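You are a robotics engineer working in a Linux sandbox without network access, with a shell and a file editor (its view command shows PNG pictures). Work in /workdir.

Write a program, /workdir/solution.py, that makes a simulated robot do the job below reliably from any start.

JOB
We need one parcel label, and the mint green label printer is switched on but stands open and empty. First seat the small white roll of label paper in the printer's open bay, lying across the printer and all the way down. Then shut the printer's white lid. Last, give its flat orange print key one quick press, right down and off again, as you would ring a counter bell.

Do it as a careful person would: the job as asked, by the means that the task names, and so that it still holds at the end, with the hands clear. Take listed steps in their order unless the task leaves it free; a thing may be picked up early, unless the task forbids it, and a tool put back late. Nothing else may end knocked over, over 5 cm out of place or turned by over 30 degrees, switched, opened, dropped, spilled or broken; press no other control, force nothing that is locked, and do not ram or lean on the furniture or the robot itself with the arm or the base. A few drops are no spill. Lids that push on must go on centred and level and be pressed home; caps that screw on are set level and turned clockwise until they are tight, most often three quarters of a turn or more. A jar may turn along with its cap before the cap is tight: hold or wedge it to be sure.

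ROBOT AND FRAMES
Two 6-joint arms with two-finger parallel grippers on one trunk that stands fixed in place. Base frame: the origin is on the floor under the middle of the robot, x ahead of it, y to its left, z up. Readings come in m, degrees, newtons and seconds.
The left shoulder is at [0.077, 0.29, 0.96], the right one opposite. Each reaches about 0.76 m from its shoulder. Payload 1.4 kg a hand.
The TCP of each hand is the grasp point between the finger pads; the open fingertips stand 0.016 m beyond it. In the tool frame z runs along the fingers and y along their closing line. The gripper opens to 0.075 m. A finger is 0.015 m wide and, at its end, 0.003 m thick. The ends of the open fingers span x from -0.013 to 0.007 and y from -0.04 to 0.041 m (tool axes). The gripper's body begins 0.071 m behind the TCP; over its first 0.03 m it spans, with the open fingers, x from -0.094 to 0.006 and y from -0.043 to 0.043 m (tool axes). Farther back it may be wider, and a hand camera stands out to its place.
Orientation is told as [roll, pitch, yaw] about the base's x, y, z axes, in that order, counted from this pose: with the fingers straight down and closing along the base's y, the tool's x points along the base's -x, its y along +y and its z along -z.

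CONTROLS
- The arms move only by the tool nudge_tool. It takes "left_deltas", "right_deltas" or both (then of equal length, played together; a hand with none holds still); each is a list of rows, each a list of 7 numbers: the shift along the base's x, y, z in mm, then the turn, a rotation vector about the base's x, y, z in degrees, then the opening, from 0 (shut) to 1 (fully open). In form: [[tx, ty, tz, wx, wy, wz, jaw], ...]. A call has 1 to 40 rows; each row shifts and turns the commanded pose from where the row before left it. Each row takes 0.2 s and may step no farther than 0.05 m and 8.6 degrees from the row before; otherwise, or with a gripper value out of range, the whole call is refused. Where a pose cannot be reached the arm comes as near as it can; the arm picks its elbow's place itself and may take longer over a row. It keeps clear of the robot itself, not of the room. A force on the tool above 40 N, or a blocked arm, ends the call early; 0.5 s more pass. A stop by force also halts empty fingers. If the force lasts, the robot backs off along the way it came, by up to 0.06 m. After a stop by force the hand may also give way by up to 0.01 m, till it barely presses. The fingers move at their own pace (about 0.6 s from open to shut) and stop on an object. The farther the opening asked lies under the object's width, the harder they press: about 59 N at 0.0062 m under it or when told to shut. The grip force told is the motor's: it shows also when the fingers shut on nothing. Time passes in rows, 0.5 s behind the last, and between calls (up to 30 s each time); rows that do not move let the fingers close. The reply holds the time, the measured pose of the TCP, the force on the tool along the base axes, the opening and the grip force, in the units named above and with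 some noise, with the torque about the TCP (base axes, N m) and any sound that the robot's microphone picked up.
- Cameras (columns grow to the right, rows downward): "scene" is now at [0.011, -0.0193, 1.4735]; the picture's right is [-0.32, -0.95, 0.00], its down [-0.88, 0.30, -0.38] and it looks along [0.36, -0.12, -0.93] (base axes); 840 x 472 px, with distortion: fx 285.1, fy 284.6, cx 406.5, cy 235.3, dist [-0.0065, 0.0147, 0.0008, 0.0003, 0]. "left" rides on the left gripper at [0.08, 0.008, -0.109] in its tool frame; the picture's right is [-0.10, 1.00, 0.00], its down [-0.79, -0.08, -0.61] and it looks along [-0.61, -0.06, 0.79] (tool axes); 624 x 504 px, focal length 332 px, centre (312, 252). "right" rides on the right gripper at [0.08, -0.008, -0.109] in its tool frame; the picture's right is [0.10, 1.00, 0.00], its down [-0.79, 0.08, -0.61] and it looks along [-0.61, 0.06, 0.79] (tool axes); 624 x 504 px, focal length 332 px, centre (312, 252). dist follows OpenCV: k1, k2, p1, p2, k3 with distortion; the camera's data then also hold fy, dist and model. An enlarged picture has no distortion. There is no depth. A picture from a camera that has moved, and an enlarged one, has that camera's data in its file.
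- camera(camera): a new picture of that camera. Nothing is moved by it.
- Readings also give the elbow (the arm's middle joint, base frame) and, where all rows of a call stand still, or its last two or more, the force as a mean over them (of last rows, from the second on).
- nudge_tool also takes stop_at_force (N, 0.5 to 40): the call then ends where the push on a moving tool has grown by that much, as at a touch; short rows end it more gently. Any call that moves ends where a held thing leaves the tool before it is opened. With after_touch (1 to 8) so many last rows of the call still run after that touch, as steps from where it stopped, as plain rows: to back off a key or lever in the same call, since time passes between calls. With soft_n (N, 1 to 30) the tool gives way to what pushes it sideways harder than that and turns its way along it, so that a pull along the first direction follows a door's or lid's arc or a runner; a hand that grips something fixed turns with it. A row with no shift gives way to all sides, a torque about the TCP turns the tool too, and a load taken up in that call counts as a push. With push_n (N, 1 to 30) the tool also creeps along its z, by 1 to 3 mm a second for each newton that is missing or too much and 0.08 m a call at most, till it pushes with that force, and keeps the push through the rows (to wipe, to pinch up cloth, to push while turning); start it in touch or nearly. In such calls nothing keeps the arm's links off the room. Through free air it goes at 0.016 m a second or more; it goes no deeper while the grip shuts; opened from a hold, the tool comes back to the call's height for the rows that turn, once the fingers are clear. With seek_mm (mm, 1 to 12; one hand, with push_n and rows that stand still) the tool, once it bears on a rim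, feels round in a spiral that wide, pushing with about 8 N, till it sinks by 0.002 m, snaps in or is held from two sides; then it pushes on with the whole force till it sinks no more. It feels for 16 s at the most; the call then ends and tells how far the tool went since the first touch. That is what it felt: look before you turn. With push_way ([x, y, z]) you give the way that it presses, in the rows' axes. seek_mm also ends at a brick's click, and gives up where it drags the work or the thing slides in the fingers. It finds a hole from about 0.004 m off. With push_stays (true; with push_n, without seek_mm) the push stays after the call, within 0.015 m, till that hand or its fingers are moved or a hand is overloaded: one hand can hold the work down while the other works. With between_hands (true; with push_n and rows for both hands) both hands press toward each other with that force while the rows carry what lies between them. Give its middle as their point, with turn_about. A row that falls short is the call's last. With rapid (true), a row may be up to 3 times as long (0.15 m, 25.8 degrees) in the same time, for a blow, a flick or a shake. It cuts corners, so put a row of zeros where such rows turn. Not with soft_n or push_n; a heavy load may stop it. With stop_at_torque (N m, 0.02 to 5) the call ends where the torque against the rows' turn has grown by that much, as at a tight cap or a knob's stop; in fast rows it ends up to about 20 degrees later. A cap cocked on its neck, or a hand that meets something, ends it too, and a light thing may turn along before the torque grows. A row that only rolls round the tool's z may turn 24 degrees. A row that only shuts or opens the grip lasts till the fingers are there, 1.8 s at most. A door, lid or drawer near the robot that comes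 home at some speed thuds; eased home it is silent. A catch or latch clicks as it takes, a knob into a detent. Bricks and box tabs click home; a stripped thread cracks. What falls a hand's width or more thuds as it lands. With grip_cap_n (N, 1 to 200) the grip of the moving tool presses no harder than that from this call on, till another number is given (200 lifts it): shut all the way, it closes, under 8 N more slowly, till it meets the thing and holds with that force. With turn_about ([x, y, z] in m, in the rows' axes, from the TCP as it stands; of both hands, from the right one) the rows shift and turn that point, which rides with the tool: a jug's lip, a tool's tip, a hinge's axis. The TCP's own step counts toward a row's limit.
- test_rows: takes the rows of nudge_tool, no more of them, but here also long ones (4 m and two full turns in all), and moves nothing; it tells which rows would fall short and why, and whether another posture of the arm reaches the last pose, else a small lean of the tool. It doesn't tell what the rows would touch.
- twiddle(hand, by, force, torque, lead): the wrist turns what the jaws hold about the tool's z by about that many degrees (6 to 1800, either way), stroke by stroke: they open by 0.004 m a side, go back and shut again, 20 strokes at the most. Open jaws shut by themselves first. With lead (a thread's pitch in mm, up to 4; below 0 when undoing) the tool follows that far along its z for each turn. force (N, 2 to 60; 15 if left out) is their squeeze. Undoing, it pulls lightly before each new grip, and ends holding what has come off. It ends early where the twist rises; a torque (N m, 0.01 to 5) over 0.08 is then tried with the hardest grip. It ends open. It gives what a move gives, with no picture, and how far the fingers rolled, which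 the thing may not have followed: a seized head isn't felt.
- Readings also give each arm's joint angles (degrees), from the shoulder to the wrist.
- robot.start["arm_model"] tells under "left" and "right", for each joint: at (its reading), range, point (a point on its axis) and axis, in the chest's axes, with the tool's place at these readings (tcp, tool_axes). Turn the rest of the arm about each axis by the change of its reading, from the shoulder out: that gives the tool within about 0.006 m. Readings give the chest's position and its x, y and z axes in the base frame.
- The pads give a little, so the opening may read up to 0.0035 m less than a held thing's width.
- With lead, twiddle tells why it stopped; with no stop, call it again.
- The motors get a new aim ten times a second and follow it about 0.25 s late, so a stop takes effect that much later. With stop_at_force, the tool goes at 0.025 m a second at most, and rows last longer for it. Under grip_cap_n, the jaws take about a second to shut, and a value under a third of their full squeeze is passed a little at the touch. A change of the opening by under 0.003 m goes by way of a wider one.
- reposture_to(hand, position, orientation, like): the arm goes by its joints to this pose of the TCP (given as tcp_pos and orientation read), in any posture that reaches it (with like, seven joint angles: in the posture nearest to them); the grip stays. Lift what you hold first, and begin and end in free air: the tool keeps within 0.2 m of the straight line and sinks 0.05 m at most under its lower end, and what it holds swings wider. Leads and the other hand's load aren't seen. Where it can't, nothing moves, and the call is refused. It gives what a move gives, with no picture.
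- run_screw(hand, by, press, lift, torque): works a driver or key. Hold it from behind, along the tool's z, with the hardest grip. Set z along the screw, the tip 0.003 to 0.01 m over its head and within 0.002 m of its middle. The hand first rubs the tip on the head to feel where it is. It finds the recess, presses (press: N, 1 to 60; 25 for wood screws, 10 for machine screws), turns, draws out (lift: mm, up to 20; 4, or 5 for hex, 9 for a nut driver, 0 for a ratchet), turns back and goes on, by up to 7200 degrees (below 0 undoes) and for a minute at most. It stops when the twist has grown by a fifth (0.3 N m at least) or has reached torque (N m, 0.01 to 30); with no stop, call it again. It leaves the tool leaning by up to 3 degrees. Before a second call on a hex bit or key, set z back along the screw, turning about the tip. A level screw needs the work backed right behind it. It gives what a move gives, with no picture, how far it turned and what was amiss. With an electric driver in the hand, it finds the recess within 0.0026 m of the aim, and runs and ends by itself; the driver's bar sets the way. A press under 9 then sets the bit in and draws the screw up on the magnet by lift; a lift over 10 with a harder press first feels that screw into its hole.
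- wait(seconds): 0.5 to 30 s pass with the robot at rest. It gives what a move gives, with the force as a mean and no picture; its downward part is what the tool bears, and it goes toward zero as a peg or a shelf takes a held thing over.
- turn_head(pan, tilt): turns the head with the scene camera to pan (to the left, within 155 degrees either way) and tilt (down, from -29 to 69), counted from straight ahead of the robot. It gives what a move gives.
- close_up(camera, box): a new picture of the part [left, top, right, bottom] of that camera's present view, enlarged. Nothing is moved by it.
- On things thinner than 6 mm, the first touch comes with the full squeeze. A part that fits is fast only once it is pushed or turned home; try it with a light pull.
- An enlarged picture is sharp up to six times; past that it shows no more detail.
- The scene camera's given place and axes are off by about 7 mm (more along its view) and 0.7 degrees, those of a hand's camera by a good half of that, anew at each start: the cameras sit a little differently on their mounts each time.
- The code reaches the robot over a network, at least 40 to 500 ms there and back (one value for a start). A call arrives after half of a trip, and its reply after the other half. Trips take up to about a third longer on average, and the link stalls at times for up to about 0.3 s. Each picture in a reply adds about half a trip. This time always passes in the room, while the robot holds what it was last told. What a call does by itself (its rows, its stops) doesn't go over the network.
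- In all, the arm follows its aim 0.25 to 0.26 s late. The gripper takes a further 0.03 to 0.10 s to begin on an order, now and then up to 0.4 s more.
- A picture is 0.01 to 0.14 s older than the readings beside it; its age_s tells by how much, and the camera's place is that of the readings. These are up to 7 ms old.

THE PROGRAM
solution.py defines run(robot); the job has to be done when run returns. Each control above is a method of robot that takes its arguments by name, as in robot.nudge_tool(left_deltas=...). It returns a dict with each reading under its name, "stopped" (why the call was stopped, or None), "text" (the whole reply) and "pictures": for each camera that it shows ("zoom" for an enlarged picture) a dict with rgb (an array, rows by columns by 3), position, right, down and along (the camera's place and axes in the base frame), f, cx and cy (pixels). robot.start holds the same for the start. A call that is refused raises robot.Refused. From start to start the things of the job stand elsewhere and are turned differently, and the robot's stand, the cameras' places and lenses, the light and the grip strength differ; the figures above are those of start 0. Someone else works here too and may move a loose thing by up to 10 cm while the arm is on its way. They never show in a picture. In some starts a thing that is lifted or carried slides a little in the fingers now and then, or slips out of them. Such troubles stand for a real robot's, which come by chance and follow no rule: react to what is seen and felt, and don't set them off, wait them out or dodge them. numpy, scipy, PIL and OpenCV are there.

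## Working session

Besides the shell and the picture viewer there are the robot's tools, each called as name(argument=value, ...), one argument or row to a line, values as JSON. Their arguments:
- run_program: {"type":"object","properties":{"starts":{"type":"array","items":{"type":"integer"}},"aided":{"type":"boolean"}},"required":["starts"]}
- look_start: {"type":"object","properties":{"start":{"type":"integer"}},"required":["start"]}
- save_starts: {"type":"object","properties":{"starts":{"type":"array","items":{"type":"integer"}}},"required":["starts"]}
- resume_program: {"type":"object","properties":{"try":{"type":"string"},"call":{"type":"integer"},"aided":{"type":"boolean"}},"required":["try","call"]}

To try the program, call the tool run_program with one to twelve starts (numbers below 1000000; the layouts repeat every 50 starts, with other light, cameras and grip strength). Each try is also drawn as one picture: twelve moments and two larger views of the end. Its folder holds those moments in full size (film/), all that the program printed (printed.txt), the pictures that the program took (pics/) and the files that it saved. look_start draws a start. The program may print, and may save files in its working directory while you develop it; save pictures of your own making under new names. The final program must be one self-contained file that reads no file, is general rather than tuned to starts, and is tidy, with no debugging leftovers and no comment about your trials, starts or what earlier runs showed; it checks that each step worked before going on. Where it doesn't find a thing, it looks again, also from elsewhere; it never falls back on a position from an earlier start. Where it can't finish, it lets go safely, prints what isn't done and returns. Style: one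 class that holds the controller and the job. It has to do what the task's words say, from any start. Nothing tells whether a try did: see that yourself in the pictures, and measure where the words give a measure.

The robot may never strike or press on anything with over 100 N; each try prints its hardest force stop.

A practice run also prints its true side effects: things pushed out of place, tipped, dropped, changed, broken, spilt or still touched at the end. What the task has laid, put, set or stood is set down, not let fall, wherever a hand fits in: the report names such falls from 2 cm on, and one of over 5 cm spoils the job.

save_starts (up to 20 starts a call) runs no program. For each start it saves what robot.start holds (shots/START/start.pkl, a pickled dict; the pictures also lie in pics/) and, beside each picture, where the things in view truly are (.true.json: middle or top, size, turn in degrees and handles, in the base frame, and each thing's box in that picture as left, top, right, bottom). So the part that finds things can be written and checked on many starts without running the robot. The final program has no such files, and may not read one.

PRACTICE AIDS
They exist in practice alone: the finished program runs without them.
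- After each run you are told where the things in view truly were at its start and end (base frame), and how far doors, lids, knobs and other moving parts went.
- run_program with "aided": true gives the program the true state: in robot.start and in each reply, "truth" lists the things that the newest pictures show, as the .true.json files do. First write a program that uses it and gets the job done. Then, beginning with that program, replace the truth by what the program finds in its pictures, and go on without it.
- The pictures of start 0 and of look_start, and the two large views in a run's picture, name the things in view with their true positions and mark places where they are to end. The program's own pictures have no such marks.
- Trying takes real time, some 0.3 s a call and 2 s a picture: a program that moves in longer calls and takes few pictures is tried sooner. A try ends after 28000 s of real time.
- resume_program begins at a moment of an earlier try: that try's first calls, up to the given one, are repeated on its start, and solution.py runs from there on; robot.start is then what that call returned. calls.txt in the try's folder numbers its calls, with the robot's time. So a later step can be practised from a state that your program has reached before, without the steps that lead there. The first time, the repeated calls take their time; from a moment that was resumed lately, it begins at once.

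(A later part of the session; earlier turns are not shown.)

```bash
cd /workdir && cat p6_job.py
```

```text
# ---------------------------------------------------------------- the job

PARKED = {hand: pose((0.25, 0.44 * side, 1.0), DOWN) for hand, side in SIDES.items()}
HEAD_SLACK = (0.02, 0.02, 0.012, 0.7, 0.7, 5)  # how far a thing may be from where a camera expects it
HAND_SLACK = (0.015, 0.015, 0.012, 4, 4, 5)
STEP_SLACK = (0.003, 0.003, 0.003, 0.4, 0.4, 0.6)  # after a small move of the same hand
LOWEST_SIGHT = 0.075  # a camera below this sees only the printer's side, so the last few centimetres go by the readings
HEAD_TURNS = ((0, 55), (25, 62), (-25, 62))
ROUNDS = 20
GRIP_FORCE = 40
RELAY_COST, HALF_SWEEP_COST = 3, 7  # what it costs to lay the roll down on its way, or to shut the lid in two sweeps
JOINT_LAG = np.array([0.23, 0.7, 0.37, 0.28, 0.34, 0.28])  # how far friction keeps each joint behind its aim
# The rows of the tap, as the aim's height over the key and the newtons by which the soft joints lead beyond it.
TAP_STROKE = [(-0.0005, 0), (-0.002, 1), (-0.0025, 3), (-0.0025, 5.5), (0.005, 0), (0.025, 0)]
TAP_START = 0.0065  # how far over the key it begins


class Setback(Exception):
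    """A step has not gone as planned; it may be tried again."""


def shows_roll(fit):
    return fit.match > 0.7 and fit.count > 45


def required(plan, complaint):
    if not plan.hand:
        raise Setback(complaint)
    return plan


class LabelJob:
    def __init__(self, robot):
        self.robot, self.reading = robot, robot.start
        self.aim = {hand: self.tool(hand) for hand in SIDES}
        self.opening = {hand: FULL_OPENING for hand in SIDES}
        self.mount, self.mount_match = {}, {hand: 0.0 for hand in SIDES}  # each hand's camera in the tool's frame
        self.holder, self.grip = None, None  # the hand that holds the roll, and the roll's pose in its frame
        self.printer, self.lid = None, LID_OPEN  # as last seen, by whichever camera
        self.overview, self.last_look = None, pose()  # the head's picture, and the tool's pose at the last look
        self.tries, self.relays = Counter(), 0  # how often the roll was gone for in each way, and laid down
        self.clicks = 0  # in how many moves a click was heard
        self.in_sight = self.seated = self.latched = self.tapped = False

    # ------------------------------------------------------------ moving

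    def tool(self, hand):
        angles = Rotation.from_euler("xyz", self.reading[f"{hand}_orientation"], degrees=True)
        return pose(self.reading[f"{hand}_tcp_pos"], angles.as_matrix() @ DOWN)

    def rows(self, hand, poses):
        rows = []
        for corner in poses:
            for target in between(self.aim[hand], corner, 0.049, 8.4):
                shift, spin = target[:3, 3] - self.aim[hand][:3, 3], turn_vector(target[:3, :3] @ self.aim[hand][:3, :3].T)
                rows.append([*(shift / MM).tolist(), *spin.tolist(), float(self.opening[hand] / FULL_OPENING)])
                self.aim[hand] = target
        return rows

    def follow(self, hand, poses, **options):
        """Aim the tool at these poses in turn."""
        rows = self.rows(hand, poses)
        for first in range(0, len(rows), 40):
            self.reading = self.robot.nudge_tool(**{f"{hand}_deltas": rows[first:first + 40]}, **options)
            self.clicks += "click" in self.reading["text"]
            if self.reading["stopped"] or "out of reach" in self.reading["text"]:
                self.aim[hand] = self.tool(hand)
                raise Setback("the arm was stopped on its way")

    def come_to_rest(self, hand):
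        for _ in range(4):
            before, self.reading = self.tool(hand), self.robot.wait(seconds=0.5)
            if gap(before, self.tool(hand))[0] < 0.0005:
                break

    def steer(self, hand, poses, free=True):
        """Lead the tool through the poses, each joint aimed ahead by its lag; tells by how much the last is missed.

        In free air the miss shows how the arm sags, which later moves then allow for.
        """
        way = joints_for(hand, np.concatenate([[self.tool(hand)], poses]))
        way[1:] += JOINT_LAG * np.clip(np.diff(way, axis=0) / 0.15, -1, 1)
        way = np.clip(eased(way), JOINT_LOW + 0.5, JOINT_HIGH - 0.5)
        self.follow(hand, tool_at(hand, way))
        if way[-12:, 2].min() < EASY_ELBOW:
            self.come_to_rest(hand)
        here, aim = self.tool(hand), self.aim[hand]
        miss, twist = here[:3, 3] - poses[-1][:3, 3], turn_vector(here[:3, :3] @ poses[-1][:3, :3].T)
        if free:
            self.aim[hand] = pose(aim[:3, 3] + 0.5 * np.clip(miss, -0.008, 0.008), turn(twist, 0.5) @ aim[:3, :3])
        return miss

    def move(self, hand, target):
        """Move straight to the target through free air."""
        return self.steer(hand, between(self.tool(hand), target, 0.012))

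    def ease(self, hand, target):
        """Move slowly to a target at which the hand may meet something."""
        return self.steer(hand, between(self.tool(hand), target, 0.005), free=False)

    def settle(self, hand, target, tolerance):
        """Move straight to the target, and correct until the readings are within the tolerance of it."""
        for _ in range(4):
            if np.linalg.norm(self.move(hand, target) * (1, 1, 0.6)) < tolerance:
                break

    def set_opening(self, hand, opening, **options):
        self.opening[hand] = opening
        self.follow(hand, [self.aim[hand]], **options)

    def outline(self, hand):
        points = hand_points(max(self.opening[hand], self.reading[f"{hand}_opening"]))
        return np.vstack([points, carry(self.grip, ROLL_POINTS)]) if hand == self.holder else points

    def travel(self, hand, goal):
        """Go round the printer to the goal, once the other hand is out of the way."""
        self.withdraw(other for other in SIDES if other != hand and gap(goal, PARKED[hand])[0] > 0.03)
        corners = route(hand, self.tool(hand), goal, self.outline(hand), self.printer, printer_boxes(self.lid))
        self.steer(hand, joint_way(hand, corners))

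    def lift(self, hand, distance=0.04):
        """Raise the hand as straight up as it can go without a finger brushing what lies between the two."""
        tool = self.tool(hand)
        self.move(hand, shifted(tool, distance * unit(Z - tool[2, 1] * tool[:3, 1])))

    def park_both(self):
        ways = {hand: joint_way(hand, joints_for(hand, np.array([self.aim[hand], PARKED[hand]]))) for hand in SIDES}
        count = max(map(len, ways.values()))
        self.reading = self.robot.nudge_tool(**{
            f"{hand}_deltas": self.rows(hand, list(way) + [way[-1]] * (count - len(way))) for hand, way in ways.items()})

    def withdraw(self, hands=SIDES):
        """Take the hands out of the work and out of the head's view."""
        self.has_roll()
        for hand in hands:
            if gap(self.tool(hand), PARKED[hand])[0] > 0.03:
                if self.tool(hand)[2, 3] < DESK_HEIGHT + 0.075:
                    self.lift(hand)
                self.travel(hand, PARKED[hand])
            if hand != self.holder and self.opening[hand] != FULL_OPENING:
                self.set_opening(hand, FULL_OPENING)

    # ------------------------------------------------------------ looking with the head

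    def head_views(self, turns=HEAD_TURNS):
        """Pictures of the desk, from one direction of the head after another."""
        for pan, tilt in turns:
            self.reading = self.robot.turn_head(pan=pan, tilt=tilt)
            yield make_view(self.robot.camera(camera="scene")["pictures"]["scene"])

    def zoom(self, view, point, half_height):
        pixel = project(view, point)[0]
        half = half_height * view.focal / np.linalg.norm(point - view.camera[:3, 3]) * np.array([1.6, 1])
        size = np.array(view.clear.shape[::-1])
        box = np.r_[np.clip(pixel - half, 0, size - 20), np.clip(pixel + half, 20, size)]
        return make_view(self.robot.close_up(camera="scene", box=box.round().astype(int).tolist())["pictures"]["zoom"])

    def survey(self):
        """Find the printer, and how far its lid is open."""
        for view in self.head_views():
            known = [] if self.printer is None else [carry(self.printer, np.array([[0.03, 0, 0.04]]))[0]]
            for place in known + pale_patches(view, DESK_HEIGHT + 0.04, 0.004, 0.08)[:4]:
                close, shape = self.zoom(view, place, 0.15), printer_shape(self.lid)
                guesses = search(close, shape, pose((*place[:2], DESK_HEIGHT)), 0.2, 0.085, np.arange(0, 360, 6))
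                fit = best_fit(close, shape, guesses, HEAD_SLACK)
                if fit.match > 0.45:
                    lid = lid_angle(close, fit.pose)
                    fit = refine(close, printer_shape(lid), fit.pose, HEAD_SLACK)
                    if fit.match > 0.65:
                        self.printer, self.lid, self.overview = pose(fit.pose[:3, 3], turn(Z, heading(fit.pose))), lid, view
                        self.last_look = pose()
                        return
        raise Setback("the printer is not to be seen")

    def spot_roll(self, view, enlarge):
        """The roll's pose if it lies on the desk in this picture, or else None."""
        printer = solids(printer_boxes(self.lid), self.printer)
        for place in pale_patches(masked(view, printer, 2), self.printer[2, 3] + ROLL_RADIUS, 0.0004, 0.004)[:5]:
            close = masked(self.zoom(view, place, 0.1) if enlarge else view, printer, 3)
            guesses = search(close, roll_on_desk, pose(place), 0.06, 0.025, np.arange(0, 180, 8))
            fit = best_fit(close, roll_on_desk, guesses, (0.02, 0.02, 0.003, 0.01, 1, 8))
            if shows_roll(fit):
                return fit.pose
        return None

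    # ------------------------------------------------------------ looking with a hand

    def hand_view(self, hand):
        """A picture with the gripper masked. Wide open fingers in it show how the camera sits on its mount."""
        view = make_view(self.robot.camera(camera=hand)["pictures"][hand])
        opening, tool = self.reading[f"{hand}_opening"], self.tool(hand)
        mount = self.mount.setdefault(hand, inverse(tool) @ view.camera)
        if opening > 0.07:
            fit = refine(view._replace(camera=mount), finger_shape(opening), pose(), (0.003,) * 3 + (0.25,) * 3,
                         mount[:3, 3], (24, 16, 8, 4, 3))
            if fit.match > max(self.mount_match[hand], 0.6):
                self.mount[hand], self.mount_match[hand] = inverse(fit.pose) @ mount, fit.match
        return masked(view._replace(camera=tool @ self.mount[hand]), [carry(tool, s) for s in hand_solids(opening)], 3)

    def see_printer(self, hand, view):
        shape, tool, pivot = printer_shape(self.lid), self.tool(hand), self.tool(hand)[:3, 3]
        roll = tool @ self.grip if hand == self.holder else self.printer @ RESTING_POSES[0]
        view = masked(view, [carry(roll, ROLL_POINTS)], 6)
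        fit = refine(view, shape, self.printer, STEP_SLACK if gap(tool, self.last_look)[0] < 0.04 else HAND_SLACK, pivot)
        for rise in (0, 0.018, -0.018):
            if fit.match < 0.68:
                guesses = search(view, shape, shifted(self.printer, rise * Z), 0.15, 0.04, np.arange(-8, 9, 4))
                fit = best_fit(view, shape, [fit.pose] + guesses, HAND_SLACK, pivot)
        self.in_sight = fit.match > 0.55 and fit.count > 80
        if not self.in_sight:
            raise Setback("the printer is not where it was")
        self.printer, self.last_look = fit.pose, tool

    def look(self, hand):
        """Measure where the printer is, and the roll if the hand holds it."""
        view = self.hand_view(hand)
        if (inverse(self.printer) @ view.camera)[2, 3] > LOWEST_SIGHT or gap(self.tool(hand), self.last_look)[0] > 0.08:
            self.see_printer(hand, view)
        if hand == self.holder:
            self.see_grip(hand, view)
        return view

    def sight_printer(self, hand, tool):
        """Look at the printer from a safe distance, with the hand held about as at this pose."""
        self.travel(hand, standoff(hand, tool, self.outline(hand), self.printer, self.lid))
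        self.look(hand)

    def peer_at(self, point, hands=SIDES):
        """A hand's picture from above of a point in the printer's frame, or None if that is out of reach."""
        plan = best_plan(plan_look, hands, carry(self.printer, point[None])[0], self.printer, self.lid)
        if not plan.hand:
            return None
        self.travel(plan.hand, plan.pose)
        return self.look(plan.hand)

    def see_roll(self, view, guess):
        """The pose of the roll that lies on the desk near the guess."""
        guess = pose(guess[:3, 3], turn(Z, heading(guess)))
        guesses = search(view, roll_on_desk, guess, 0.06, 0.04, np.arange(-12, 13, 6))
        fit = best_fit(view, roll_on_desk, guesses, (0.02, 0.02, 0.01, 0.01, 4, 8))
        if fit.match < 0.65:
            raise Setback("the roll is not where it was")
        return fit.pose

    def see_roll_in_bay(self, view):
        """The roll's pose if it lies in the bay in any way, or else None; notes whether it is seated."""
        shape, slack = roll_by_printer(self.printer, self.lid), (0.004, 0.004, 0.002, 0.01, 5, 6)
        fit = best_fit(view, shape, self.printer @ RESTING_POSES, slack)
        there = fit.match > 0.7 and fit.count > 32 and is_white(view, self.printer, self.lid, fit.pose)
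        self.seated = there and is_seated(inverse(self.printer) @ fit.pose)
        return fit.pose if there else None

    def has_roll(self):
        """Whether the fingers still span the roll; what they hold in any other way they let go of."""
        if self.holder and not -0.008 < self.reading[f"{self.holder}_opening"] - width(self.grip) < 0.003:
            hand, self.holder = self.holder, None
            opening = self.reading[f"{hand}_opening"]
            if opening > 0.003:
                self.set_opening(hand, min(opening + 0.008, FULL_OPENING))
        return self.holder is not None

    def see_grip(self, hand, view):
        """Measure how the roll sits in the fingers, where it may have slid; tells whether it showed."""
        if not self.has_roll():
            raise Setback("the roll is not between the fingers")
        tool, view = self.tool(hand), view._replace(clear=np.ones_like(view.clear))
        shape = roll_by_printer(self.printer, self.lid)
        sideways, tilting = (Y, 0 * Y) if by_ends(self.grip) else (X, Y)  # the ways in which the fingers let it slide
        slack = np.r_[0.003 * (sideways + Z), 4 * tilting]
        least = (0.0007, 0.0007, 0.0007, 0.01, 1.5, 1.5)
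        fit = refine(view, shape, tool @ self.grip, np.maximum(slack, least))
        for shifts, tilts in (((-0.007, 0, 0.007), (-20, 0, 20)), ((-0.02, -0.01, 0, 0.01, 0.02), (-40, -15, 15, 40))):
            if fit.match < 0.8:
                shift, down, tilt = combinations(shifts, (-0.005, 0, 0.006, 0.012), tilts if tilting.any() else [0])
                slid = pose(np.outer(shift, sideways) + np.outer(down, Z), turn(tilting, tilt))
                other = best_fit(view, shape, [fit.pose, *(tool @ self.grip @ slid)], np.maximum(2.6 * slack, least))
                fit = other if other.count > 1.15 * fit.count and other.match > fit.match else fit
        if shows_roll(fit):
            self.grip = inverse(tool) @ fit.pose
        return shows_roll(fit)

    # ------------------------------------------------------------ the roll

    def find_roll(self):
        """Look for the roll on the desk, in the bay, behind the printer and off to the sides."""
        roll = self.spot_roll(self.overview, enlarge=True)
        if roll is None:
            roll = self.see_roll_in_bay(self.zoom(self.overview, carry(self.printer, SEAT[None])[0], 0.15))
        behind = turn(Z, (0, 60, -60)) @ (self.printer[:3, :3].T @ unit(self.printer[:3, 3] * (1, 1, 0)))
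        for point in (SEAT, *(0.03 * X + 0.11 * behind)):
            view = self.peer_at(point) if roll is None else None
            if view is not None:
                roll = self.see_roll_in_bay(view) if point is SEAT else None
                roll = self.spot_roll(view, enlarge=False) if roll is None else roll
        if roll is None:
            self.withdraw()
            rolls = (self.spot_roll(view, enlarge=True) for view in self.head_views(HEAD_TURNS[::-1]))
            roll = next((roll for roll in rolls if roll is not None), None)
        if roll is None:
            raise Setback("the roll is not to be seen")
        return roll

    def load_roll(self):
        """Bring the roll into the bay, or else nearer to it if no hand can both take it and seat it."""
        seatings = {(hand, style): plan_seating(hand, GRIPS[style][0], self.printer).cost for hand in SIDES for style in GRIPS}
        takers = sorted((way for way in seatings if seatings[way] < np.inf), key=seatings.get)
        if not takers:
            raise Setback("the bay is out of reach")
        bearable = seatings[takers[0]] + RELAY_COST * (1 + self.relays) ** 2
        if not self.holder:
            roll = self.find_roll()
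            if self.seated:
                return
            picks = {way: plan_pick(*way, roll, self.printer, self.lid).cost + self.tries[way] ** 2 / 2 for way in seatings}
            way = min(seatings, key=lambda way: picks[way] + seatings[way])
            if seatings[way] > bearable or picks[way] > min(picks.values()) + RELAY_COST * (2 + self.relays):
                way = min(picks, key=lambda way: picks[way] + list(GRIPS).index(way[1]) / 8)
            self.tries[way] += 1
            self.pick(*way, roll)
        if plan_seating(self.holder, self.grip, self.printer).cost < bearable + 2:
            self.seat(self.holder)
        else:
            self.relays += 1
            self.lay_down(*takers[(self.relays - 1) % len(takers)])

    def pick(self, hand, style, roll):
        def planned(like=None):
            return required(plan_pick(hand, style, roll, self.printer, self.lid, like), "the roll cannot be grasped where it lies")

        from_bay = in_bay(roll, self.printer)
        self.travel(hand, backed(planned().pose, PICK_LOOKS)[0])
        for distance in (PICK_LOOKS[1], 0):
            if from_bay:
                roll = self.see_roll_in_bay(self.look(hand))
                if roll is None or self.seated:
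                    raise Setback("the roll does not lie as it seemed to")
            else:
                before, roll = roll, self.see_roll(self.hand_view(hand), roll)
                if gap(before, roll)[0] < 0.025:  # no more than the cameras differ by, so it holds for the printer too
                    self.printer = shifted(self.printer, roll[:3, 3] - before[:3, 3])
            plan = planned(like=self.tool(hand))
            self.opening[hand] = pick_opening(plan.grip, roll, self.printer)
            self.settle(hand, backed(plan.pose, [distance])[0], 0.0025)
        self.set_opening(hand, 0, grip_cap_n=GRIP_FORCE)
        self.holder, self.grip = hand, plan.grip
        if not self.has_roll():
            raise Setback("the fingers have missed the roll")
        self.lift(hand)
        if not self.see_grip(hand, self.hand_view(hand)):
            self.ease(hand, plan.pose)
            self.let_go(hand)
            raise Setback("the roll sits badly in the fingers")

    def let_go(self, hand):
        self.holder = None
        self.set_opening(hand, width(self.grip) + RELEASE_PLAY)
        self.lift(hand)

    def lay_down(self, taker, style):
        """Set the roll on the desk, where the taker can grasp it in this style."""
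        hand, spots = self.holder, free_spots(self.overview, self.printer[2, 3])
        plan = required(plan_laying(hand, self.grip, spots, taker, style, self.printer, self.lid),
                        "there is no place to lay the roll")
        self.travel(hand, shifted(plan.pose, 0.03 * Z) @ inverse(self.grip))
        self.see_grip(hand, self.hand_view(hand))
        for height in np.arange(0.008, -0.035, -0.007):
            if self.ease(hand, shifted(plan.pose, height * Z) @ inverse(self.grip))[2] > 0.006:
                break
        self.let_go(hand)

    def put_aside(self):
        if self.has_roll():
            self.lay_down(self.holder, 10)

    def seat(self, hand):
        def above(height):
            return self.printer @ shifted(plan.pose, height * Z + aside * Y) @ inverse(self.grip)

        def offset():
            self.look(hand)
            return (inverse(self.printer) @ self.tool(hand) @ self.grip - plan.pose)[:3, 3]

        plan, aside = required(plan_seating(hand, self.grip, self.printer), "the bay is out of reach"), 0.0
        self.sight_printer(hand, above(SEAT_LOOKS[0]))
        plan = required(plan_seating(hand, self.grip, self.printer), "the bay is out of reach")
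        hover, entry = np.maximum(np.array([SEAT_LOOKS[1], ENTRY]) - (plan.pose[2, 3] - SEAT[2]), 0)
        self.travel(hand, above(hover + 0.02))
        for _ in range(4):
            if (np.abs(offset() - hover * Z) < (0.003, 0.0015, 0.004)).all():
                break
            self.move(hand, above(hover))
        for deeper in np.arange(6) * 0.001:  # a roll that rests on a guide slides off it toward the middle
            self.ease(hand, above(entry - deeper))
            off = offset()
            if off[2] < entry + 0.004 and abs(off[1]) < (0.0045 if entry else 0.002):
                break
            aside -= np.clip(0.5 * off[1], -0.002, 0.002)
        else:
            self.move(hand, above(hover + 0.02))
            raise Setback("the roll does not go in between its guides")
        aside = 0.0
        if entry:
            self.ease(hand, above(-0.001))
        self.let_go(hand)
        self.see_roll_in_bay(self.look(hand))

    # ------------------------------------------------------------ the lid and the key

    def plan_sweep(self, hands):
        """A sweep that shuts the lid, or one that brings it half way where the whole is much harder."""
        whole = best_plan(plan_push, hands, self.printer, self.lid, 0)
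        if self.lid > 70 and whole.cost > HALF_SWEEP_COST:
            half = best_plan(plan_push, hands, self.printer, self.lid, 50, limit=min(whole.cost - HALF_SWEEP_COST, 40))
            whole = half if half.hand else whole
        return required(whole, "the lid is out of reach")

    def shut_lid(self):
        plan = self.plan_sweep(SIDES)
        hand = plan.hand
        self.sight_printer(hand, self.printer @ tip_at((0.02, 0, 0.1), plan.pose[0, :3, :3]))
        plan = self.plan_sweep([hand])
        way = self.printer @ np.concatenate([plan.pose, [shifted(plan.pose[-1], -0.004 * Z)]])
        self.set_opening(hand, 0)
        self.travel(hand, way[0])
        self.move(hand, way[1])
        self.lid = lid_limit(carry(plan.pose[-1], hand_points(0))).clip(0, self.lid)
        steps, clicks = [0.01] * (len(way) - 4) + [0.005] * 2, self.clicks
        self.steer(hand, np.concatenate([between(*leg) for leg in zip(way[1:], way[2:], steps)]), free=False)
        self.latched = self.latched or self.clicks > clicks
        self.lift(hand)

    def tap_key(self):
        def above(height):
            return self.printer @ shifted(plan.pose, height * Z)

        plan = required(best_plan(plan_tap, SIDES, self.printer), "the print key is out of reach")
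        hand = plan.hand
        self.sight_printer(hand, above(TAP_LOOKS[0]))
        plan = required(plan_tap(hand, self.printer), "the print key is out of reach")
        self.set_opening(hand, 0)
        self.travel(hand, above(TAP_LOOKS[0]))
        self.look(hand)
        for _ in range(4):
            self.move(hand, above(2 * TAP_LOOKS[1]))
            self.move(hand, above(TAP_LOOKS[1]))
            self.look(hand)
            if np.linalg.norm((inverse(self.printer) @ self.tool(hand) - plan.pose)[:2, 3]) < 0.004:
                break
        else:
            raise Setback("the fingers do not come to rest over the print key")
        self.tapped, clicks = True, self.clicks  # the key is not pressed again, unless it is sure to have been missed
        self.attempt(lambda: self.strike_key(hand))
        self.move(hand, above(TAP_LOOKS[0]))
        label = self.see_label(hand)
        if label is False and self.clicks == clicks:
            self.tapped = False
            raise Setback("the print key has not gone down")
        if not label:
            print("The print key was pressed, but no label is to be seen on the tray.")

    def strike_key(self, hand):
        """Creep up to the key, then press it down and come off it again in one call."""
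        def height():
            return max(carry(inverse(self.printer) @ self.tool(hand), hand_points(0))[:, 2].min() - KEY[2], 0)

        def play(stroke, drop=0.0):
            heights, forces = np.transpose(stroke)
            leads = np.outer(forces, np.degrees(levers(hand, self.tool(hand)) / JOINT_STIFFNESS))
            self.follow(hand, tool_at(hand, joints_for(hand, lifted(self.aim[hand], heights - drop)) + leads))

        for _ in range(4):
            if height() > TAP_START + 0.002:
                play([(max(TAP_START - height(), -0.004), 0)])
        play([(height() / 2, 0)] + TAP_STROKE, height())

    def see_label(self, hand):
        """Whether a label has come out on the tray, or None if that cannot be seen."""
        self.reading = self.robot.wait(seconds=3)
        label = shows_label(self.look(hand), self.printer)
        view = self.peer_at(TRAY) if label is None else None
        return label if view is None else shows_label(view, self.printer)

    # ------------------------------------------------------------ the whole

    def left_to_do(self):
        steps = ((self.seated, "seat the roll", self.load_roll),
                 (self.lid < (4 if self.latched else 1.5), "shut the lid", self.shut_lid),
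                 (self.tapped, "press the print key", self.tap_key))
        return [(name, step) for done, name, step in steps if not done]

    def attempt(self, step):
        try:
            step()
        except (Setback, self.robot.Refused) as setback:
            print(f"Setback: {setback}.")

    def next_step(self):
        if not self.in_sight:
            self.attempt(self.put_aside)
        if not (self.has_roll() and self.in_sight):
            self.withdraw()
            self.survey()
        for _, step in self.left_to_do()[:1]:
            step()

    def run(self):
        self.park_both()
        for _ in range(ROUNDS):
            if not self.tapped:
                self.attempt(self.next_step)
        self.attempt(self.put_aside)
        self.attempt(self.withdraw)
        for name, _ in self.left_to_do():
            print(f"Not done: {name}.")


def run(robot):
    LabelJob(robot).run()
```

```bash
cd /workdir && cat p1_geo.py p2_shapes.py
```

```text
"""Load a label roll into a label printer, shut its lid and tap its print key.

Lengths are in metres (shape tables in millimetres) and angles in degrees. A pose is a 4 x 4 matrix.
The printer's frame lies on the desk under the middle of the bay, x toward the output tray, z up.
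The roll's frame lies in its middle, x along its axis.
"""
from collections import Counter, namedtuple

import cv2
import numpy as np
from scipy.spatial.transform import Rotation

MM = 0.001
X, Y, Z = np.eye(3)
DOWN = np.diag([-1.0, 1.0, -1.0])  # the tool's axes with the fingers straight down


# ---------------------------------------------------------------- geometry

def turn(axis, degrees):
    vectors = np.multiply.outer(degrees, axis)
    return Rotation.from_rotvec(vectors.reshape(-1, 3), degrees=True).as_matrix().reshape(vectors.shape + (3,))


def turn_vector(rotation):
    return Rotation.from_matrix(rotation).as_rotvec(degrees=True)


def pose(position=(0, 0, 0), rotation=np.eye(3)):
    position, rotation = np.asarray(position, float), np.asarray(rotation, float)
    result = np.zeros(np.broadcast_shapes(position.shape[:-1], rotation.shape[:-2]) + (4, 4))
    result[..., :3, :3], result[..., :3, 3], result[..., 3, 3] = rotation, position, 1
    return result


def inverse(frame):
    return np.linalg.inv(frame)


def carry(frame, points):
    """Points given in a frame, as seen from outside it."""
    return points @ np.swapaxes(frame[..., :3, :3], -1, -2) + frame[..., None, :3, 3]


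def shifted(frame, shift):
    return pose(frame[..., :3, 3] + shift, frame[..., :3, :3])


def unit(vectors):
    return vectors / (np.linalg.norm(vectors, axis=-1, keepdims=True) + 1e-12)


def heading(frame):
    return np.degrees(np.arctan2(frame[1, 0], frame[0, 0]))


def gap(a, b):
    """Distance and angle between two poses."""
    return np.linalg.norm(a[:3, 3] - b[:3, 3]), np.linalg.norm(turn_vector(a[:3, :3] @ b[:3, :3].T))


def combinations(*choices):
    return [axis.ravel() for axis in np.meshgrid(*choices, indexing="ij")]


def between(a, b, step=0.03, degrees=7.0):
    """Poses on the straight way from a to b, b included."""
    distance, angle = gap(a, b)
    count = int(np.ceil(max(distance / step, angle / degrees, 1e-6)))
    share = np.arange(1, count + 1) / count
    spin = turn_vector(b[:3, :3] @ a[:3, :3].T)
    return pose(a[:3, 3] + np.outer(share, b[:3, 3] - a[:3, 3]), turn(spin, share) @ a[:3, :3])


# ---------------------------------------------------------------- shapes

WOOD, MINT, WHITE = (125, 85, 55), (180, 210, 190), (225, 220, 212)
ORANGE, GREY, BLACK = (235, 140, 110), (85, 85, 90), (35, 35, 35)

DESK_HEIGHT = 0.75
ROLL_RADIUS, ROLL_HALF_LENGTH, CORE_RADIUS = 0.016, 0.026, 0.0059
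HINGE = np.array([-44, 0, 54]) * MM
LID_OPEN = 105.0

# Boxes as x from, x to, y from, y to, z from, z to, edge radius, colour.
BODY_BOXES = [
    (-43, 107, -50, 50, 1.5, 12, 2, MINT),  # base
    (37, 107, -50, 50, 12, 58, 3, MINT),  # print head
    (-43, 37, 45, 50, 12, 48, 1, MINT),  # walls of the bay
    (-43, 37, -50, -45, 12, 48, 1, MINT),
    (-43, -39, -45, 45, 12, 48, 1, MINT),
    (-28, 28, 29, 33, 12, 36, 1, WHITE),  # guides for the roll's ends
    (-28, 28, -33, -29, 12, 36, 1, WHITE),
    (12, 16, -29, 29, 12, 15, 0.5, WHITE),  # rails on the bay's floor
    (-16, -12, -29, 29, 12, 15, 0.5, WHITE),
    (66, 88, 17, 39, 60, 66.5, 2, ORANGE),  # print key
    (56, 68, -18, -6, 58, 68, 2, GREY),  # power switch
    (107, 157, -36, 36, 1.5, 5, 0.5, WHITE),  # output tray
    (156, 160, -36, 36, 1.5, 8.5, 1, WHITE),
]
LID_BOXES = [(1.5, 80.5, -50, 50, -5, 0, 1.5, WHITE), (73, 78.5, -15, 15, 0, 16, 1.5, WHITE)]  # plate and tab

# A finger in the tool's frame, y counted from its pad: its outline as the hand's camera sees it,
# and its cross sections as z, x from, x to, thickness.
FINGER_OUTLINE = np.array([
    (-43.8, 1.4, -30), (-34.9, 0.8, -20), (-17.5, -0.3, 0), (-10.4, -0.3, 8), (-4.8, 0, 16), (4.2, 0, 16),
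    (7.3, 1.5, 16), (7.9, 4, 0), (7.2, 6.2, -10), (8.4, 8.6, -20), (8.4, 17.1, -40)]) * MM
FINGER_SECTIONS = np.array([
    (-71, -90, 8, 27), (-60, -82, 8, 26), (-40, -52, 8, 17), (-20, -35, 8, 8.6), (0, -17.5, 8, 4), (16, -4.5, 7, 2.5)]) * MM
FINGERTIP = np.array([1.5, 0, 16]) * MM
HAND_CAMERA = np.array([80, 0, -109]) * MM
FULL_OPENING = 0.075

Boxes = namedtuple("Boxes", "frames halves radii colours")


def lid_frame(angle):
    return pose(HINGE, turn(-Y, angle))


def printer_boxes(lid_angle, backing=0.0):
    """The printer with its lid at this angle (None: no lid), the lid made thicker at its back by backing."""
    rows = [(pose(), box) for box in BODY_BOXES]
    if lid_angle is not None:
        rows += [(lid_frame(lid_angle), box[:5] + (box[5] + backing / MM,) + box[6:]) for box in LID_BOXES]
    spans = np.array([box[:6] for _, box in rows], float).reshape(-1, 3, 2) * MM
    frames = np.array([frame for frame, _ in rows]) @ pose(spans.mean(2))
    return Boxes(frames, np.diff(spans)[..., 0] / 2, np.array([box[6] for _, box in rows]) * MM,
                 np.array([box[7] for _, box in rows], float))


def cast(boxes, eye, rays):
    """For each ray: the distance to the first box that it meets (or inf), that box and the face's normal."""
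    axes = boxes.frames[:, :3, :3]
    start = np.einsum("bi,bij->bj", eye - boxes.frames[:, :3, 3], axes)
    way = rays @ axes + 1e-12
    middle, spread = -start[:, None] / way, boxes.halves[:, None] / np.abs(way)
    enter, leave = middle - spread, (middle + spread).min(2)
    reach = enter.max(2)
    reach[(reach > leave) | (reach < 0)] = np.inf
    box, ray = reach.argmin(0), np.arange(len(rays))
    face = enter[box, ray].argmax(1)
    return reach[box, ray], box, -np.sign(way[box, ray, face])[:, None] * axes[box, :, face]


def distance_to(boxes, points):
    """Signed distance of each point from the nearest box."""
    axes = boxes.frames[:, :3, :3].astype(np.float32)
    local = (points - boxes.frames[:, None, :3, 3]).astype(np.float32) @ axes
    beyond = np.abs(local) - (boxes.halves - boxes.radii[:, None])[:, None].astype(np.float32)
    outside = np.sqrt((np.maximum(beyond, 0) ** 2).sum(2))
    return (outside + np.minimum(beyond.max(2), 0) - boxes.radii[:, None]).min(0)


def solids(boxes, frame):
    """The corners of each box, for a printer at this pose."""
    signs = np.column_stack(combinations(*[(-1, 1)] * 3))
    return carry(frame @ boxes.frames, signs * boxes.halves[:, None])


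def shell(low, high, spacing):
    """Points on the faces of a box given in millimetres."""
    ticks = [np.linspace(a, b, int(np.ceil((b - a) / spacing)) + 1) for a, b in zip(low, high)]
    grid = np.stack(np.meshgrid(*ticks), -1).reshape(-1, 3)
    return grid[((grid == low) | (grid == high)).any(1)] * MM


def tube(centre, axis, radius, half_length, rings):
    """Points on a cylinder's mantle."""
    ring = turn(axis, np.arange(0, 360, 22.5)) @ (radius * Y)
    return (centre + ring + np.linspace(-half_length, half_length, rings)[:, None, None] * axis).reshape(-1, 3)


ROLL_POINTS = tube(np.zeros(3), X, ROLL_RADIUS, ROLL_HALF_LENGTH, 5)


def finger_slices(opening, side):
    """A finger as cross sections of points, from its root to its end."""
    slices = []
    for z in np.r_[-71:-20:8.5, -20:17:4.5] * MM:
        low, high, thickness = (np.interp(z, FINGER_SECTIONS[:, 0], column) for column in FINGER_SECTIONS.T[1:])
        xs = np.linspace(low, high, int((high - low) / 0.01) + 2)
        slices.append(np.array([(x, opening / 2 + thickness, z) for x in xs] + [(x, opening / 2, z) for x in (low, high)])
                      * (1, side, 1))
    return slices


def hand_points(opening):
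    """Points on the fingers, the gripper's body, the wrist and the hand's camera, in the tool's frame."""
    fingers = finger_slices(opening, 1) + finger_slices(opening, -1)
    return np.vstack(fingers + [
        shell((-94, -43, -95), (6, 43, -71), 15), shell((62, -26, -140), (108, 26, -92), 25),
        shell((-10, -8, -130), (62, 8, -115), 18), tube(np.array([-44, 0, -130]) * MM, Z, 0.031, 0.025, 3),
        tube(np.array([-44, 0, -220]) * MM, Z, 0.055, 0.05, 4)])


def hand_solids(opening):
    """Convex pieces of the gripper that its own camera sees."""
    solids = [shell((-94, -50, -90), (4, 50, -68), 200)]
    for side in (1, -1):
        slices = finger_slices(opening, side)
        solids += [np.vstack(pair) for pair in zip(slices, slices[1:])]
    return solids
```

```bash
cd /workdir && cat p3_vision.py
```

```text
# ---------------------------------------------------------------- vision

View = namedtuple("View", "camera focal centre rgb features clear")
Edges = namedtuple("Edges", "points across contrast")  # places, directions across, colour steps that way (or zeros)
Fit = namedtuple("Fit", "pose match count")  # match: the share of the expected edges that is really there
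WORK_AREA = np.array([(0.15, -0.55, DESK_HEIGHT), (0.82, 0.55, DESK_HEIGHT)])  # as far as the arms reach


def features(rgb):
    """Brightness and two hue channels, whose steps depend little on exposure and colour cast."""
    red, green, blue = np.moveaxis(np.log(np.asarray(rgb, np.float32) + 12), -1, 0)
    return np.stack([(red + green + blue) / 5, 2 * (green - red), 1.2 * (blue - green)], -1)


def lit(colour, upness):
    return features(np.asarray(colour) * (0.62 + 0.38 * np.clip(upness, 0, 1))[..., None])


def make_view(picture):
    rgb, focal, centre = picture["rgb"], picture["f"], np.array([picture["cx"], picture["cy"]]) - 0.5
    if "dist" in picture:
        lens = np.array([[focal, 0, centre[0]], [0, picture["fy"], centre[1]], [0, 0, 1]])
        plain = np.array([[focal, 0, centre[0]], [0, focal, centre[1]], [0, 0, 1]])
        rgb = cv2.undistort(rgb, lens, np.asarray(picture["dist"], float), None, plain)
    axes = Rotation.from_matrix(np.column_stack([picture["right"], picture["down"], picture["along"]]))
    rgb = cv2.GaussianBlur(rgb.astype(np.float32), (0, 0), 0.7)
    return View(pose(picture["position"], axes.as_matrix()), focal, centre, rgb, features(rgb),
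                np.ones(rgb.shape[:2], np.uint8))


def project(view, points):
    local = carry(inverse(view.camera), np.atleast_2d(points))
    return view.centre + view.focal * local[..., :2] / np.maximum(local[..., 2:], 0.01)


def on_plane(view, pixels, height):
    """Where the pixels' rays meet the level plane at this height."""
    rays = np.column_stack([(pixels - view.centre) / view.focal, np.ones(len(pixels))]) @ view.camera[:3, :3].T
    eye = view.camera[:3, 3]
    return eye + rays * (height - eye[2]) / np.minimum(rays[:, 2:], -0.05)


def masked(view, solids, margin):
    """The view with the convex hulls of these point sets marked as hidden."""
    hidden = np.zeros_like(view.clear)
    for points in solids:
        outline = np.clip(project(view, points), -5000, 5000).round().astype(np.int32)
        cv2.fillConvexPoly(hidden, cv2.convexHull(outline), 1)
    return view._replace(clear=view.clear & (1 - cv2.dilate(hidden, np.ones((2 * margin + 1,) * 2, np.uint8))))


def sample(image, pixels):
    pixels = pixels.astype(np.float32)
    return cv2.remap(image, pixels[..., 0], pixels[..., 1], cv2.INTER_LINEAR, borderValue=0)


def box_edges(boxes, eye, spacing=0.003):
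    """Points on the edges of the boxes that show from the eye."""
    parts = []
    for index, (frame, half, radius) in enumerate(zip(boxes.frames, boxes.halves, boxes.radii)):
        for k in range(3):
            i, j = (k + 1) % 3, (k + 2) % 3
            run = half[k] - radius - 0.001
            count = int(2 * run / spacing + 0.5)
            if count < 1:
                continue
            places = np.outer((2 * np.arange(count) + 1 - count) / count * run, frame[:3, k]) + frame[:3, 3]
            for a, b in ((1, 1), (1, -1), (-1, 1), (-1, -1)):
                first, second = a * frame[:3, i], b * frame[:3, j]
                parts.append(np.hstack([places + first * half[i] + second * half[j],
                                        np.tile(np.r_[frame[:3, k], first, second, index], (count, 1))]))
    table = np.vstack(parts)
    sight = table[:, :3] - eye
    facing = np.stack([(sight * table[:, 6:9]).sum(1) < 0, (sight * table[:, 9:12]).sum(1) < 0])
    table, crease = table[facing.any(0)], facing.all(0)[facing.any(0)]
    points, outward, owner = table[:, :3], table[:, 6:9] + table[:, 9:12], table[:, 12].astype(int)
    across = unit(np.cross(points - eye, table[:, 3:6]))
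    across *= np.sign((across * outward).sum(1, keepdims=True) + 1e-9)
    distance = np.linalg.norm(points - eye, axis=1)
    beyond_desk = distance * points[:, 2] > 0.3 * (eye[2] - points[:, 2])
    looks, own, hidden, against_room = [], False, False, False
    for side in (1, -1):
        reach, box, normal = cast(boxes, eye, unit(points + side * 0.0007 * across - eye))
        met = np.isfinite(reach)
        looks.append(np.where(met[:, None], lit(boxes.colours[box], normal[:, 2]), features(WOOD)))
        own = own | (met & (box == owner))
        hidden = hidden | ((reach < distance - 0.004) & (box != owner))
        against_room = against_room | (beyond_desk & ~met)
    contrast = looks[0] - looks[1]
    rounded = points + boxes.radii[owner, None] * (np.where(crease[:, None], unit(outward), across) - outward)
    telling = (np.linalg.norm(contrast[:, 1:], axis=1) > 0.15) | (contrast[:, 0] < -0.15) | crease
    keep = own & ~hidden & telling & (np.linalg.norm(contrast, axis=1) > 0.15)
    return Edges(rounded[keep], across[keep], (contrast * ~against_room[:, None])[keep])


def roll_edges(eye, up):
    """Points on the outline, the near rim and the core of the roll on the desk, as they show from the eye."""
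    angles, radius = np.radians(np.arange(0, 360, 9)), ROLL_RADIUS
    ring = np.outer(np.cos(angles), Y) + np.outer(np.sin(angles), Z)
    front = ring @ eye > radius
    outside, mantle = features(WOOD), lit(WHITE, ring @ up)
    parts = []
    for end in (1, -1):
        rim = end * ROLL_HALF_LENGTH * X + radius * ring
        across = unit(np.cross(rim - eye, np.cross(X, ring)))
        if end * eye[0] > ROLL_HALF_LENGTH + 0.1 * np.linalg.norm(eye):
            across *= np.sign((across * ring).sum(1, keepdims=True))
            face = lit(WHITE, end * up[0]) - 0.16 * X
            parts.append((rim, across, np.where(front[:, None], mantle, outside) - face))
            core = rim - (radius - CORE_RADIUS) * ring
            parts.append((core[::3], across[::3], np.tile(0.2 * X, (len(core[::3]), 1))))
        else:
            across *= np.sign(end * across[:, :1])
            parts.append((rim[front], across[front], (outside - mantle)[front]))
    toward = unit(eye * (Y + Z))
    lean = radius / max(np.hypot(eye[1], eye[2]), 1.01 * radius)
    line = np.outer(np.linspace(-0.92, 0.92, 20) * ROLL_HALF_LENGTH, X)
    for side in (1, -1):
        normal = lean * toward + side * np.sqrt(1 - lean ** 2) * np.cross(X, toward)
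        parts.append((line + radius * normal, np.tile(normal, (len(line), 1)),
                      np.tile(outside - lit(WHITE, normal @ up), (len(line), 1))))
    return Edges(*map(np.vstack, zip(*parts)))


def some(edges, keep):
    return Edges(*(column[keep] for column in edges))


def printer_shape(lid_angle):
    """A shape gives the edges of a thing at a pose, as they show from an eye in the thing's frame."""
    boxes = printer_boxes(lid_angle)
    return lambda frame, eye: box_edges(boxes, eye)


def roll_on_desk(frame, eye):
    edges = roll_edges(eye, frame[2, :3])
    return some(edges, np.linalg.norm(edges.contrast, axis=1) > 0.15)


def roll_anywhere(frame, eye):
    edges = roll_edges(eye, frame[2, :3])
    return edges._replace(contrast=0 * edges.contrast)


def roll_by_printer(printer, lid_angle):
    boxes = printer_boxes(lid_angle)

    def shape(frame, eye):
        edges, local = roll_anywhere(frame, eye), inverse(printer) @ frame
        sight = (edges.points - eye) @ local[:3, :3].T
        reach = cast(boxes, carry(local, eye[None])[0], unit(sight))[0]
        return some(edges, reach > np.linalg.norm(sight, axis=1) - 0.001)

    return shape


def finger_shape(opening):
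    points, ways = [], []
    for side in (1, -1):
        outline = (FINGER_OUTLINE + opening / 2 * Y) * (1, side, 1)
        for a, b in zip(outline, outline[1:]):
            count = max(1, int(np.linalg.norm(b - a) / 0.0015))
            points += [a + (b - a) * (k + 0.5) / count for k in range(count)]
            ways += [side * (b - a)] * count
    points, contrast = np.array(points), np.tile(features(WOOD) - features(BLACK), (len(points), 1))
    return lambda frame, eye: Edges(points, unit(np.cross(ways, points - eye)), contrast)


def shown(view, shape, frame):
    """The shape's edges for a thing at this pose, with their pixels and normals in the picture."""
    edges = shape(frame, (inverse(frame) @ view.camera)[:3, 3])
    pixels = project(view, carry(frame, edges.points))
    return edges, pixels, unit(project(view, carry(frame, edges.points + 1e-4 * edges.across)) - pixels)


def per_step(contrast):
    """Weights of the features, by which a colour step of this contrast comes to one."""
    return contrast / ((contrast ** 2).sum(1, keepdims=True) + 1e-9)


def find_steps(view, pixels, normals, contrast, span):
    """Along each normal: how far off the expected colour step lies, how strong it is, and whether it can show."""
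    offsets = np.arange(-span - 1, span + 2)
    line = pixels[:, None] + offsets[:, None] * normals[:, None]
    steps, clear = np.gradient(sample(view.features, line), axis=1), sample(view.clear, line) > 0
    slope = np.where(contrast.any(1, keepdims=True), np.einsum("nkc,nc->nk", steps, per_step(contrast)),
                     np.linalg.norm(steps, axis=2) / 0.5)
    slope = slope * (clear & np.roll(clear, 1, 1) & np.roll(clear, -1, 1))
    inner = slope[:, 1:-1]
    peaks = np.where((inner >= slope[:, :-2]) & (inner >= slope[:, 2:]), np.minimum(inner, 0.25), 0)
    best = (peaks * np.exp(-0.5 * (offsets[1:-1] / (0.8 * span)) ** 2)).argmax(1)
    # The logarithm pulls a step toward its dark side, so its exact place comes from the plain colours.
    near = offsets[best + 1, None] + np.arange(-3, 4)
    colours = sample(view.rgb, pixels[:, None] + near[..., None] * normals[:, None])
    rise = np.einsum("nkc,nc->nk", colours[:, 2:] - colours[:, :-2], colours[:, 4] - colours[:, 2])
    row, top = np.arange(len(pixels)), rise[:, 1:-1].argmax(1)
    before, at, after = (rise[row, top + k] for k in range(3))
    shift = np.clip(0.5 * (before - after) / np.minimum(before - 2 * at + after, -1e-6), -0.5, 0.5)
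    return near[row, top + 2] + shift, peaks[row, best], clear[:, span - 1:span + 4].all(1)


def refine(view, shape, guess, slack, pivot=None, spans=(10, 6, 4, 3)):
    """Fit a thing's pose to the picture. slack: how far it may shift along and turn about the guess's axes."""
    pivot = guess[:3, 3] if pivot is None else pivot
    slack, axes = np.asarray(slack, float), guess[:3, :3]

    def moved(change):
        spin = turn(axes @ (change * slack)[3:], 1.0)
        return pose(pivot - spin @ pivot + axes @ (change * slack)[:3], spin) @ guess

    change = np.zeros(6)
    for span in spans:
        edges, pixels, normals = shown(view, shape, moved(change))
        if len(pixels) < 12:
            return Fit(guess, 0.0, 0)
        offset, strength, clear = find_steps(view, pixels, normals, edges.contrast, span)
        found = clear & (strength > 0.04)
        size = np.linalg.norm(edges.contrast, axis=1)
        trust = found * np.minimum(strength / 0.15, 1) * np.where(size > 0, np.minimum(size / 0.5, 1), 1)

        def miss(change):
            return ((project(view, carry(moved(change), edges.points)) - pixels) * normals).sum(1) - offset

        slopes = np.column_stack([(miss(change + 0.01 * step) - miss(change)) * 100 for step in np.eye(6)])
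        for scale in (span / 2, span / 3, span / 4, span / 4):
            error = miss(change)
            weight = 0.25 * trust / (1 + (error / scale) ** 2) / max(scale, 1)
            change = change - np.linalg.solve(slopes.T * weight @ slopes + np.eye(6),
                                              slopes.T @ (weight * error) + change)
    agree = found & (np.abs(miss(change)) < 1.5)
    return Fit(moved(change), agree.sum() / max(clear.sum(), 12), int(agree.sum()))


def best_fit(view, shape, guesses, slack, pivot=None):
    fits = (refine(view, shape, guess, slack, pivot) for guess in guesses)
    return max(fits, key=lambda fit: fit.match * fit.count)


def lid_angle(view, printer):
    def score(angle):
        """Each edge that is there counts for the angle, and each that is missing against it."""
        edges, pixels, normals = shown(view, printer_shape(angle), printer)
        offset, strength, clear = find_steps(view, pixels, normals, edges.contrast, 3)
        return ((strength > 0.04) * np.exp(-0.5 * (offset / 1.2) ** 2) - 0.4)[clear].sum()

    rough = max(np.linspace(0, LID_OPEN, 36), key=score)
    return max(np.clip(rough + np.arange(-2, 3), 0, LID_OPEN), key=score)


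def search(view, shape, guess, size, spread, turns, keep=3):
    """The likeliest poses of a thing of this size within spread of the guess, turned on the desk by any of turns."""
    distance = np.linalg.norm(guess[:3, 3] - view.camera[:3, 3])
    blur = max(1.0, 0.018 * size * view.focal / distance)
    smooth = cv2.GaussianBlur(view.features, (0, 0), blur)
    slopes = np.concatenate([np.gradient(smooth, axis=1), np.gradient(smooth, axis=0)], 2) * 2.5 * blur
    slopes = np.pad(slopes * view.clear[..., None], ((1, 1), (1, 1), (0, 0)))
    span = spread * view.focal / distance
    steps = np.arange(-span, span + 1, max(1.5 * blur, span / 16))
    shifts = np.stack(np.meshgrid(steps, steps), -1).reshape(-1, 2)
    ranked = []
    for angle in turns:
        frame = pose(guess[:3, 3], turn(guess[:3, 2], angle) @ guess[:3, :3])
        edges, pixels, normals = shown(view, shape, frame)
        few = slice(None, None, len(pixels) // 200 + 1)
        expected = per_step(edges.contrast)[few]
        expected = np.hstack([expected * normals[few, :1], expected * normals[few, 1:]]).astype(np.float32)
        at = np.clip(pixels[few] + shifts[:, None] + 1.5, 0, np.array(slopes.shape[1::-1]) - 1).astype(int)
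        score = np.clip(np.einsum("snc,nc->sn", slopes[at[..., 1], at[..., 0]], expected), -0.6, 0.6).mean(1)
        centre = project(view, frame[:3, 3]) + shifts[score.argmax()]
        ranked.append((score.max(), pose(on_plane(view, centre, frame[2, 3])[0], frame[:3, :3])))
    return [frame for _, frame in sorted(ranked, key=lambda entry: -entry[0])[:keep]]


def in_work_area(places):
    return ((places > WORK_AREA[0]) & (places < WORK_AREA[1]))[:, :2].all(1)


def pale_patches(view, height, least, most):
    """Places within reach, nearest first, where something paler than the desk covers least to most square metres."""
    x, y = combinations(np.arange(0.42, 0.8, 0.01), np.arange(-0.3, 0.3, 0.01))
    pixels = project(view, np.column_stack([x, y, np.full(len(x), DESK_HEIGHT)]))[None]
    looks = sample(view.features, pixels)[sample(view.clear, pixels) > 0]
    if not len(looks):
        return []
    desk = np.median(looks, 0)
    pale = (view.features[..., 1] > desk[1] + 0.35) & (view.features[..., 0] > desk[0] + 0.1)
    _, _, stats, centres = cv2.connectedComponentsWithStats(
        cv2.morphologyEx(pale * view.clear, cv2.MORPH_OPEN, np.ones((2, 2), np.uint8)))
    places = on_plane(view, centres[1:], height)
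    depths = (places - view.camera[:3, 3]) @ view.camera[:3, 2]
    areas = stats[1:, cv2.CC_STAT_AREA] * (depths / view.focal) ** 2
    fitting = (areas > least) & (areas < most) & in_work_area(places)
    return sorted(places[fitting], key=lambda place: np.linalg.norm(place - WORK_AREA.mean(0)))


def desk_front(view, height):
    """How far ahead of the robot the desk's front edge runs, as a polynomial in y."""
    x, slant = combinations(np.arange(0.25, 0.55, 0.003), np.arange(-0.15, 0.15, 0.01))
    y = np.linspace(-0.25, 0.25, 60)
    lines = np.stack(np.broadcast_arrays(x[:, None] + np.outer(slant, y), y, height), -1)
    on_desk, beyond = (sample(view.features, project(view, lines + step * X))[..., 0] for step in (0.004, -0.004))
    best = np.percentile(on_desk - beyond, 30, axis=1).argmax()
    return slant[best], x[best]


def free_spots(view, height):
    """Places on bare desk, well away from its front edge."""
    x, y = combinations(np.arange(0.06, 0.32, 0.03), np.arange(-0.3, 0.28, 0.03))
    x = x + np.polyval(desk_front(view, height), y)
    spots = np.column_stack([x, y, np.full(len(x), height)])
    around = spots[:, None] + np.column_stack(combinations(*[np.linspace(-0.045, 0.045, 13)] * 2, [0]))
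    looks = sample(cv2.GaussianBlur(view.features, (0, 0), 1), project(view, around))
    odd = np.abs(looks - np.median(looks, (0, 1))).max(1) > (0.4, 0.3, 0.3)
    return spots[~odd.any(1)]


def is_white(view, printer, lid, roll):
    """Whether a roll at this pose in the bay shows as white, where the empty printer would show as mint."""
    boxes, eye = printer_boxes(lid), (inverse(printer) @ view.camera)[:3, 3]

    def hue(points, colour, unhidden):
        reach, box, _ = cast(boxes, eye, unit(points - eye))
        pixels = project(view, carry(printer, points))[None]
        chosen = (boxes.colours[box] == colour).all(1) & np.isfinite(reach) & (sample(view.clear, pixels)[0] > 0)
        chosen &= reach > unhidden * np.linalg.norm(points - eye, axis=1)
        return np.median(sample(view.features, pixels)[0, chosen, 1]) if chosen.any() else np.nan

    core = carry(inverse(printer) @ roll, tube(np.zeros(3), X, 0.7 * ROLL_RADIUS, 0.8 * ROLL_HALF_LENGTH, 9))
    around = np.column_stack(combinations(np.arange(-60, 160, 3), np.arange(-50, 51, 3), [30])) * MM
    return not hue(core, MINT, True) > hue(around, WHITE, False) + 0.11


def shows_label(view, printer):
    """Whether there is print on the output tray; None if too little of the tray shows to tell."""
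    x, y = np.meshgrid(np.arange(122, 146, 0.5), np.arange(-26, 26, 0.5))
    points = np.column_stack([x.ravel(), y.ravel(), np.full(x.size, 5.5)]) * MM
    eye, pixels = (inverse(printer) @ view.camera)[:3, 3], project(view, carry(printer, points)).reshape(*x.shape, 2)
    unhidden = cast(printer_boxes(0), eye, unit(points - eye))[0] > np.linalg.norm(points - eye, axis=1) - 0.002
    showing = cv2.erode(sample(view.clear, pixels) * unhidden.reshape(x.shape), np.ones((9, 9), np.uint8)) > 0
    brightness = sample(view.rgb, pixels).mean(2)
    paper = cv2.morphologyEx(brightness, cv2.MORPH_CLOSE, np.ones((13, 1), np.uint8))
    if (showing & (brightness < 0.88 * paper)).sum() > 40:
        return True
    return False if showing.mean() > 0.7 else None
```

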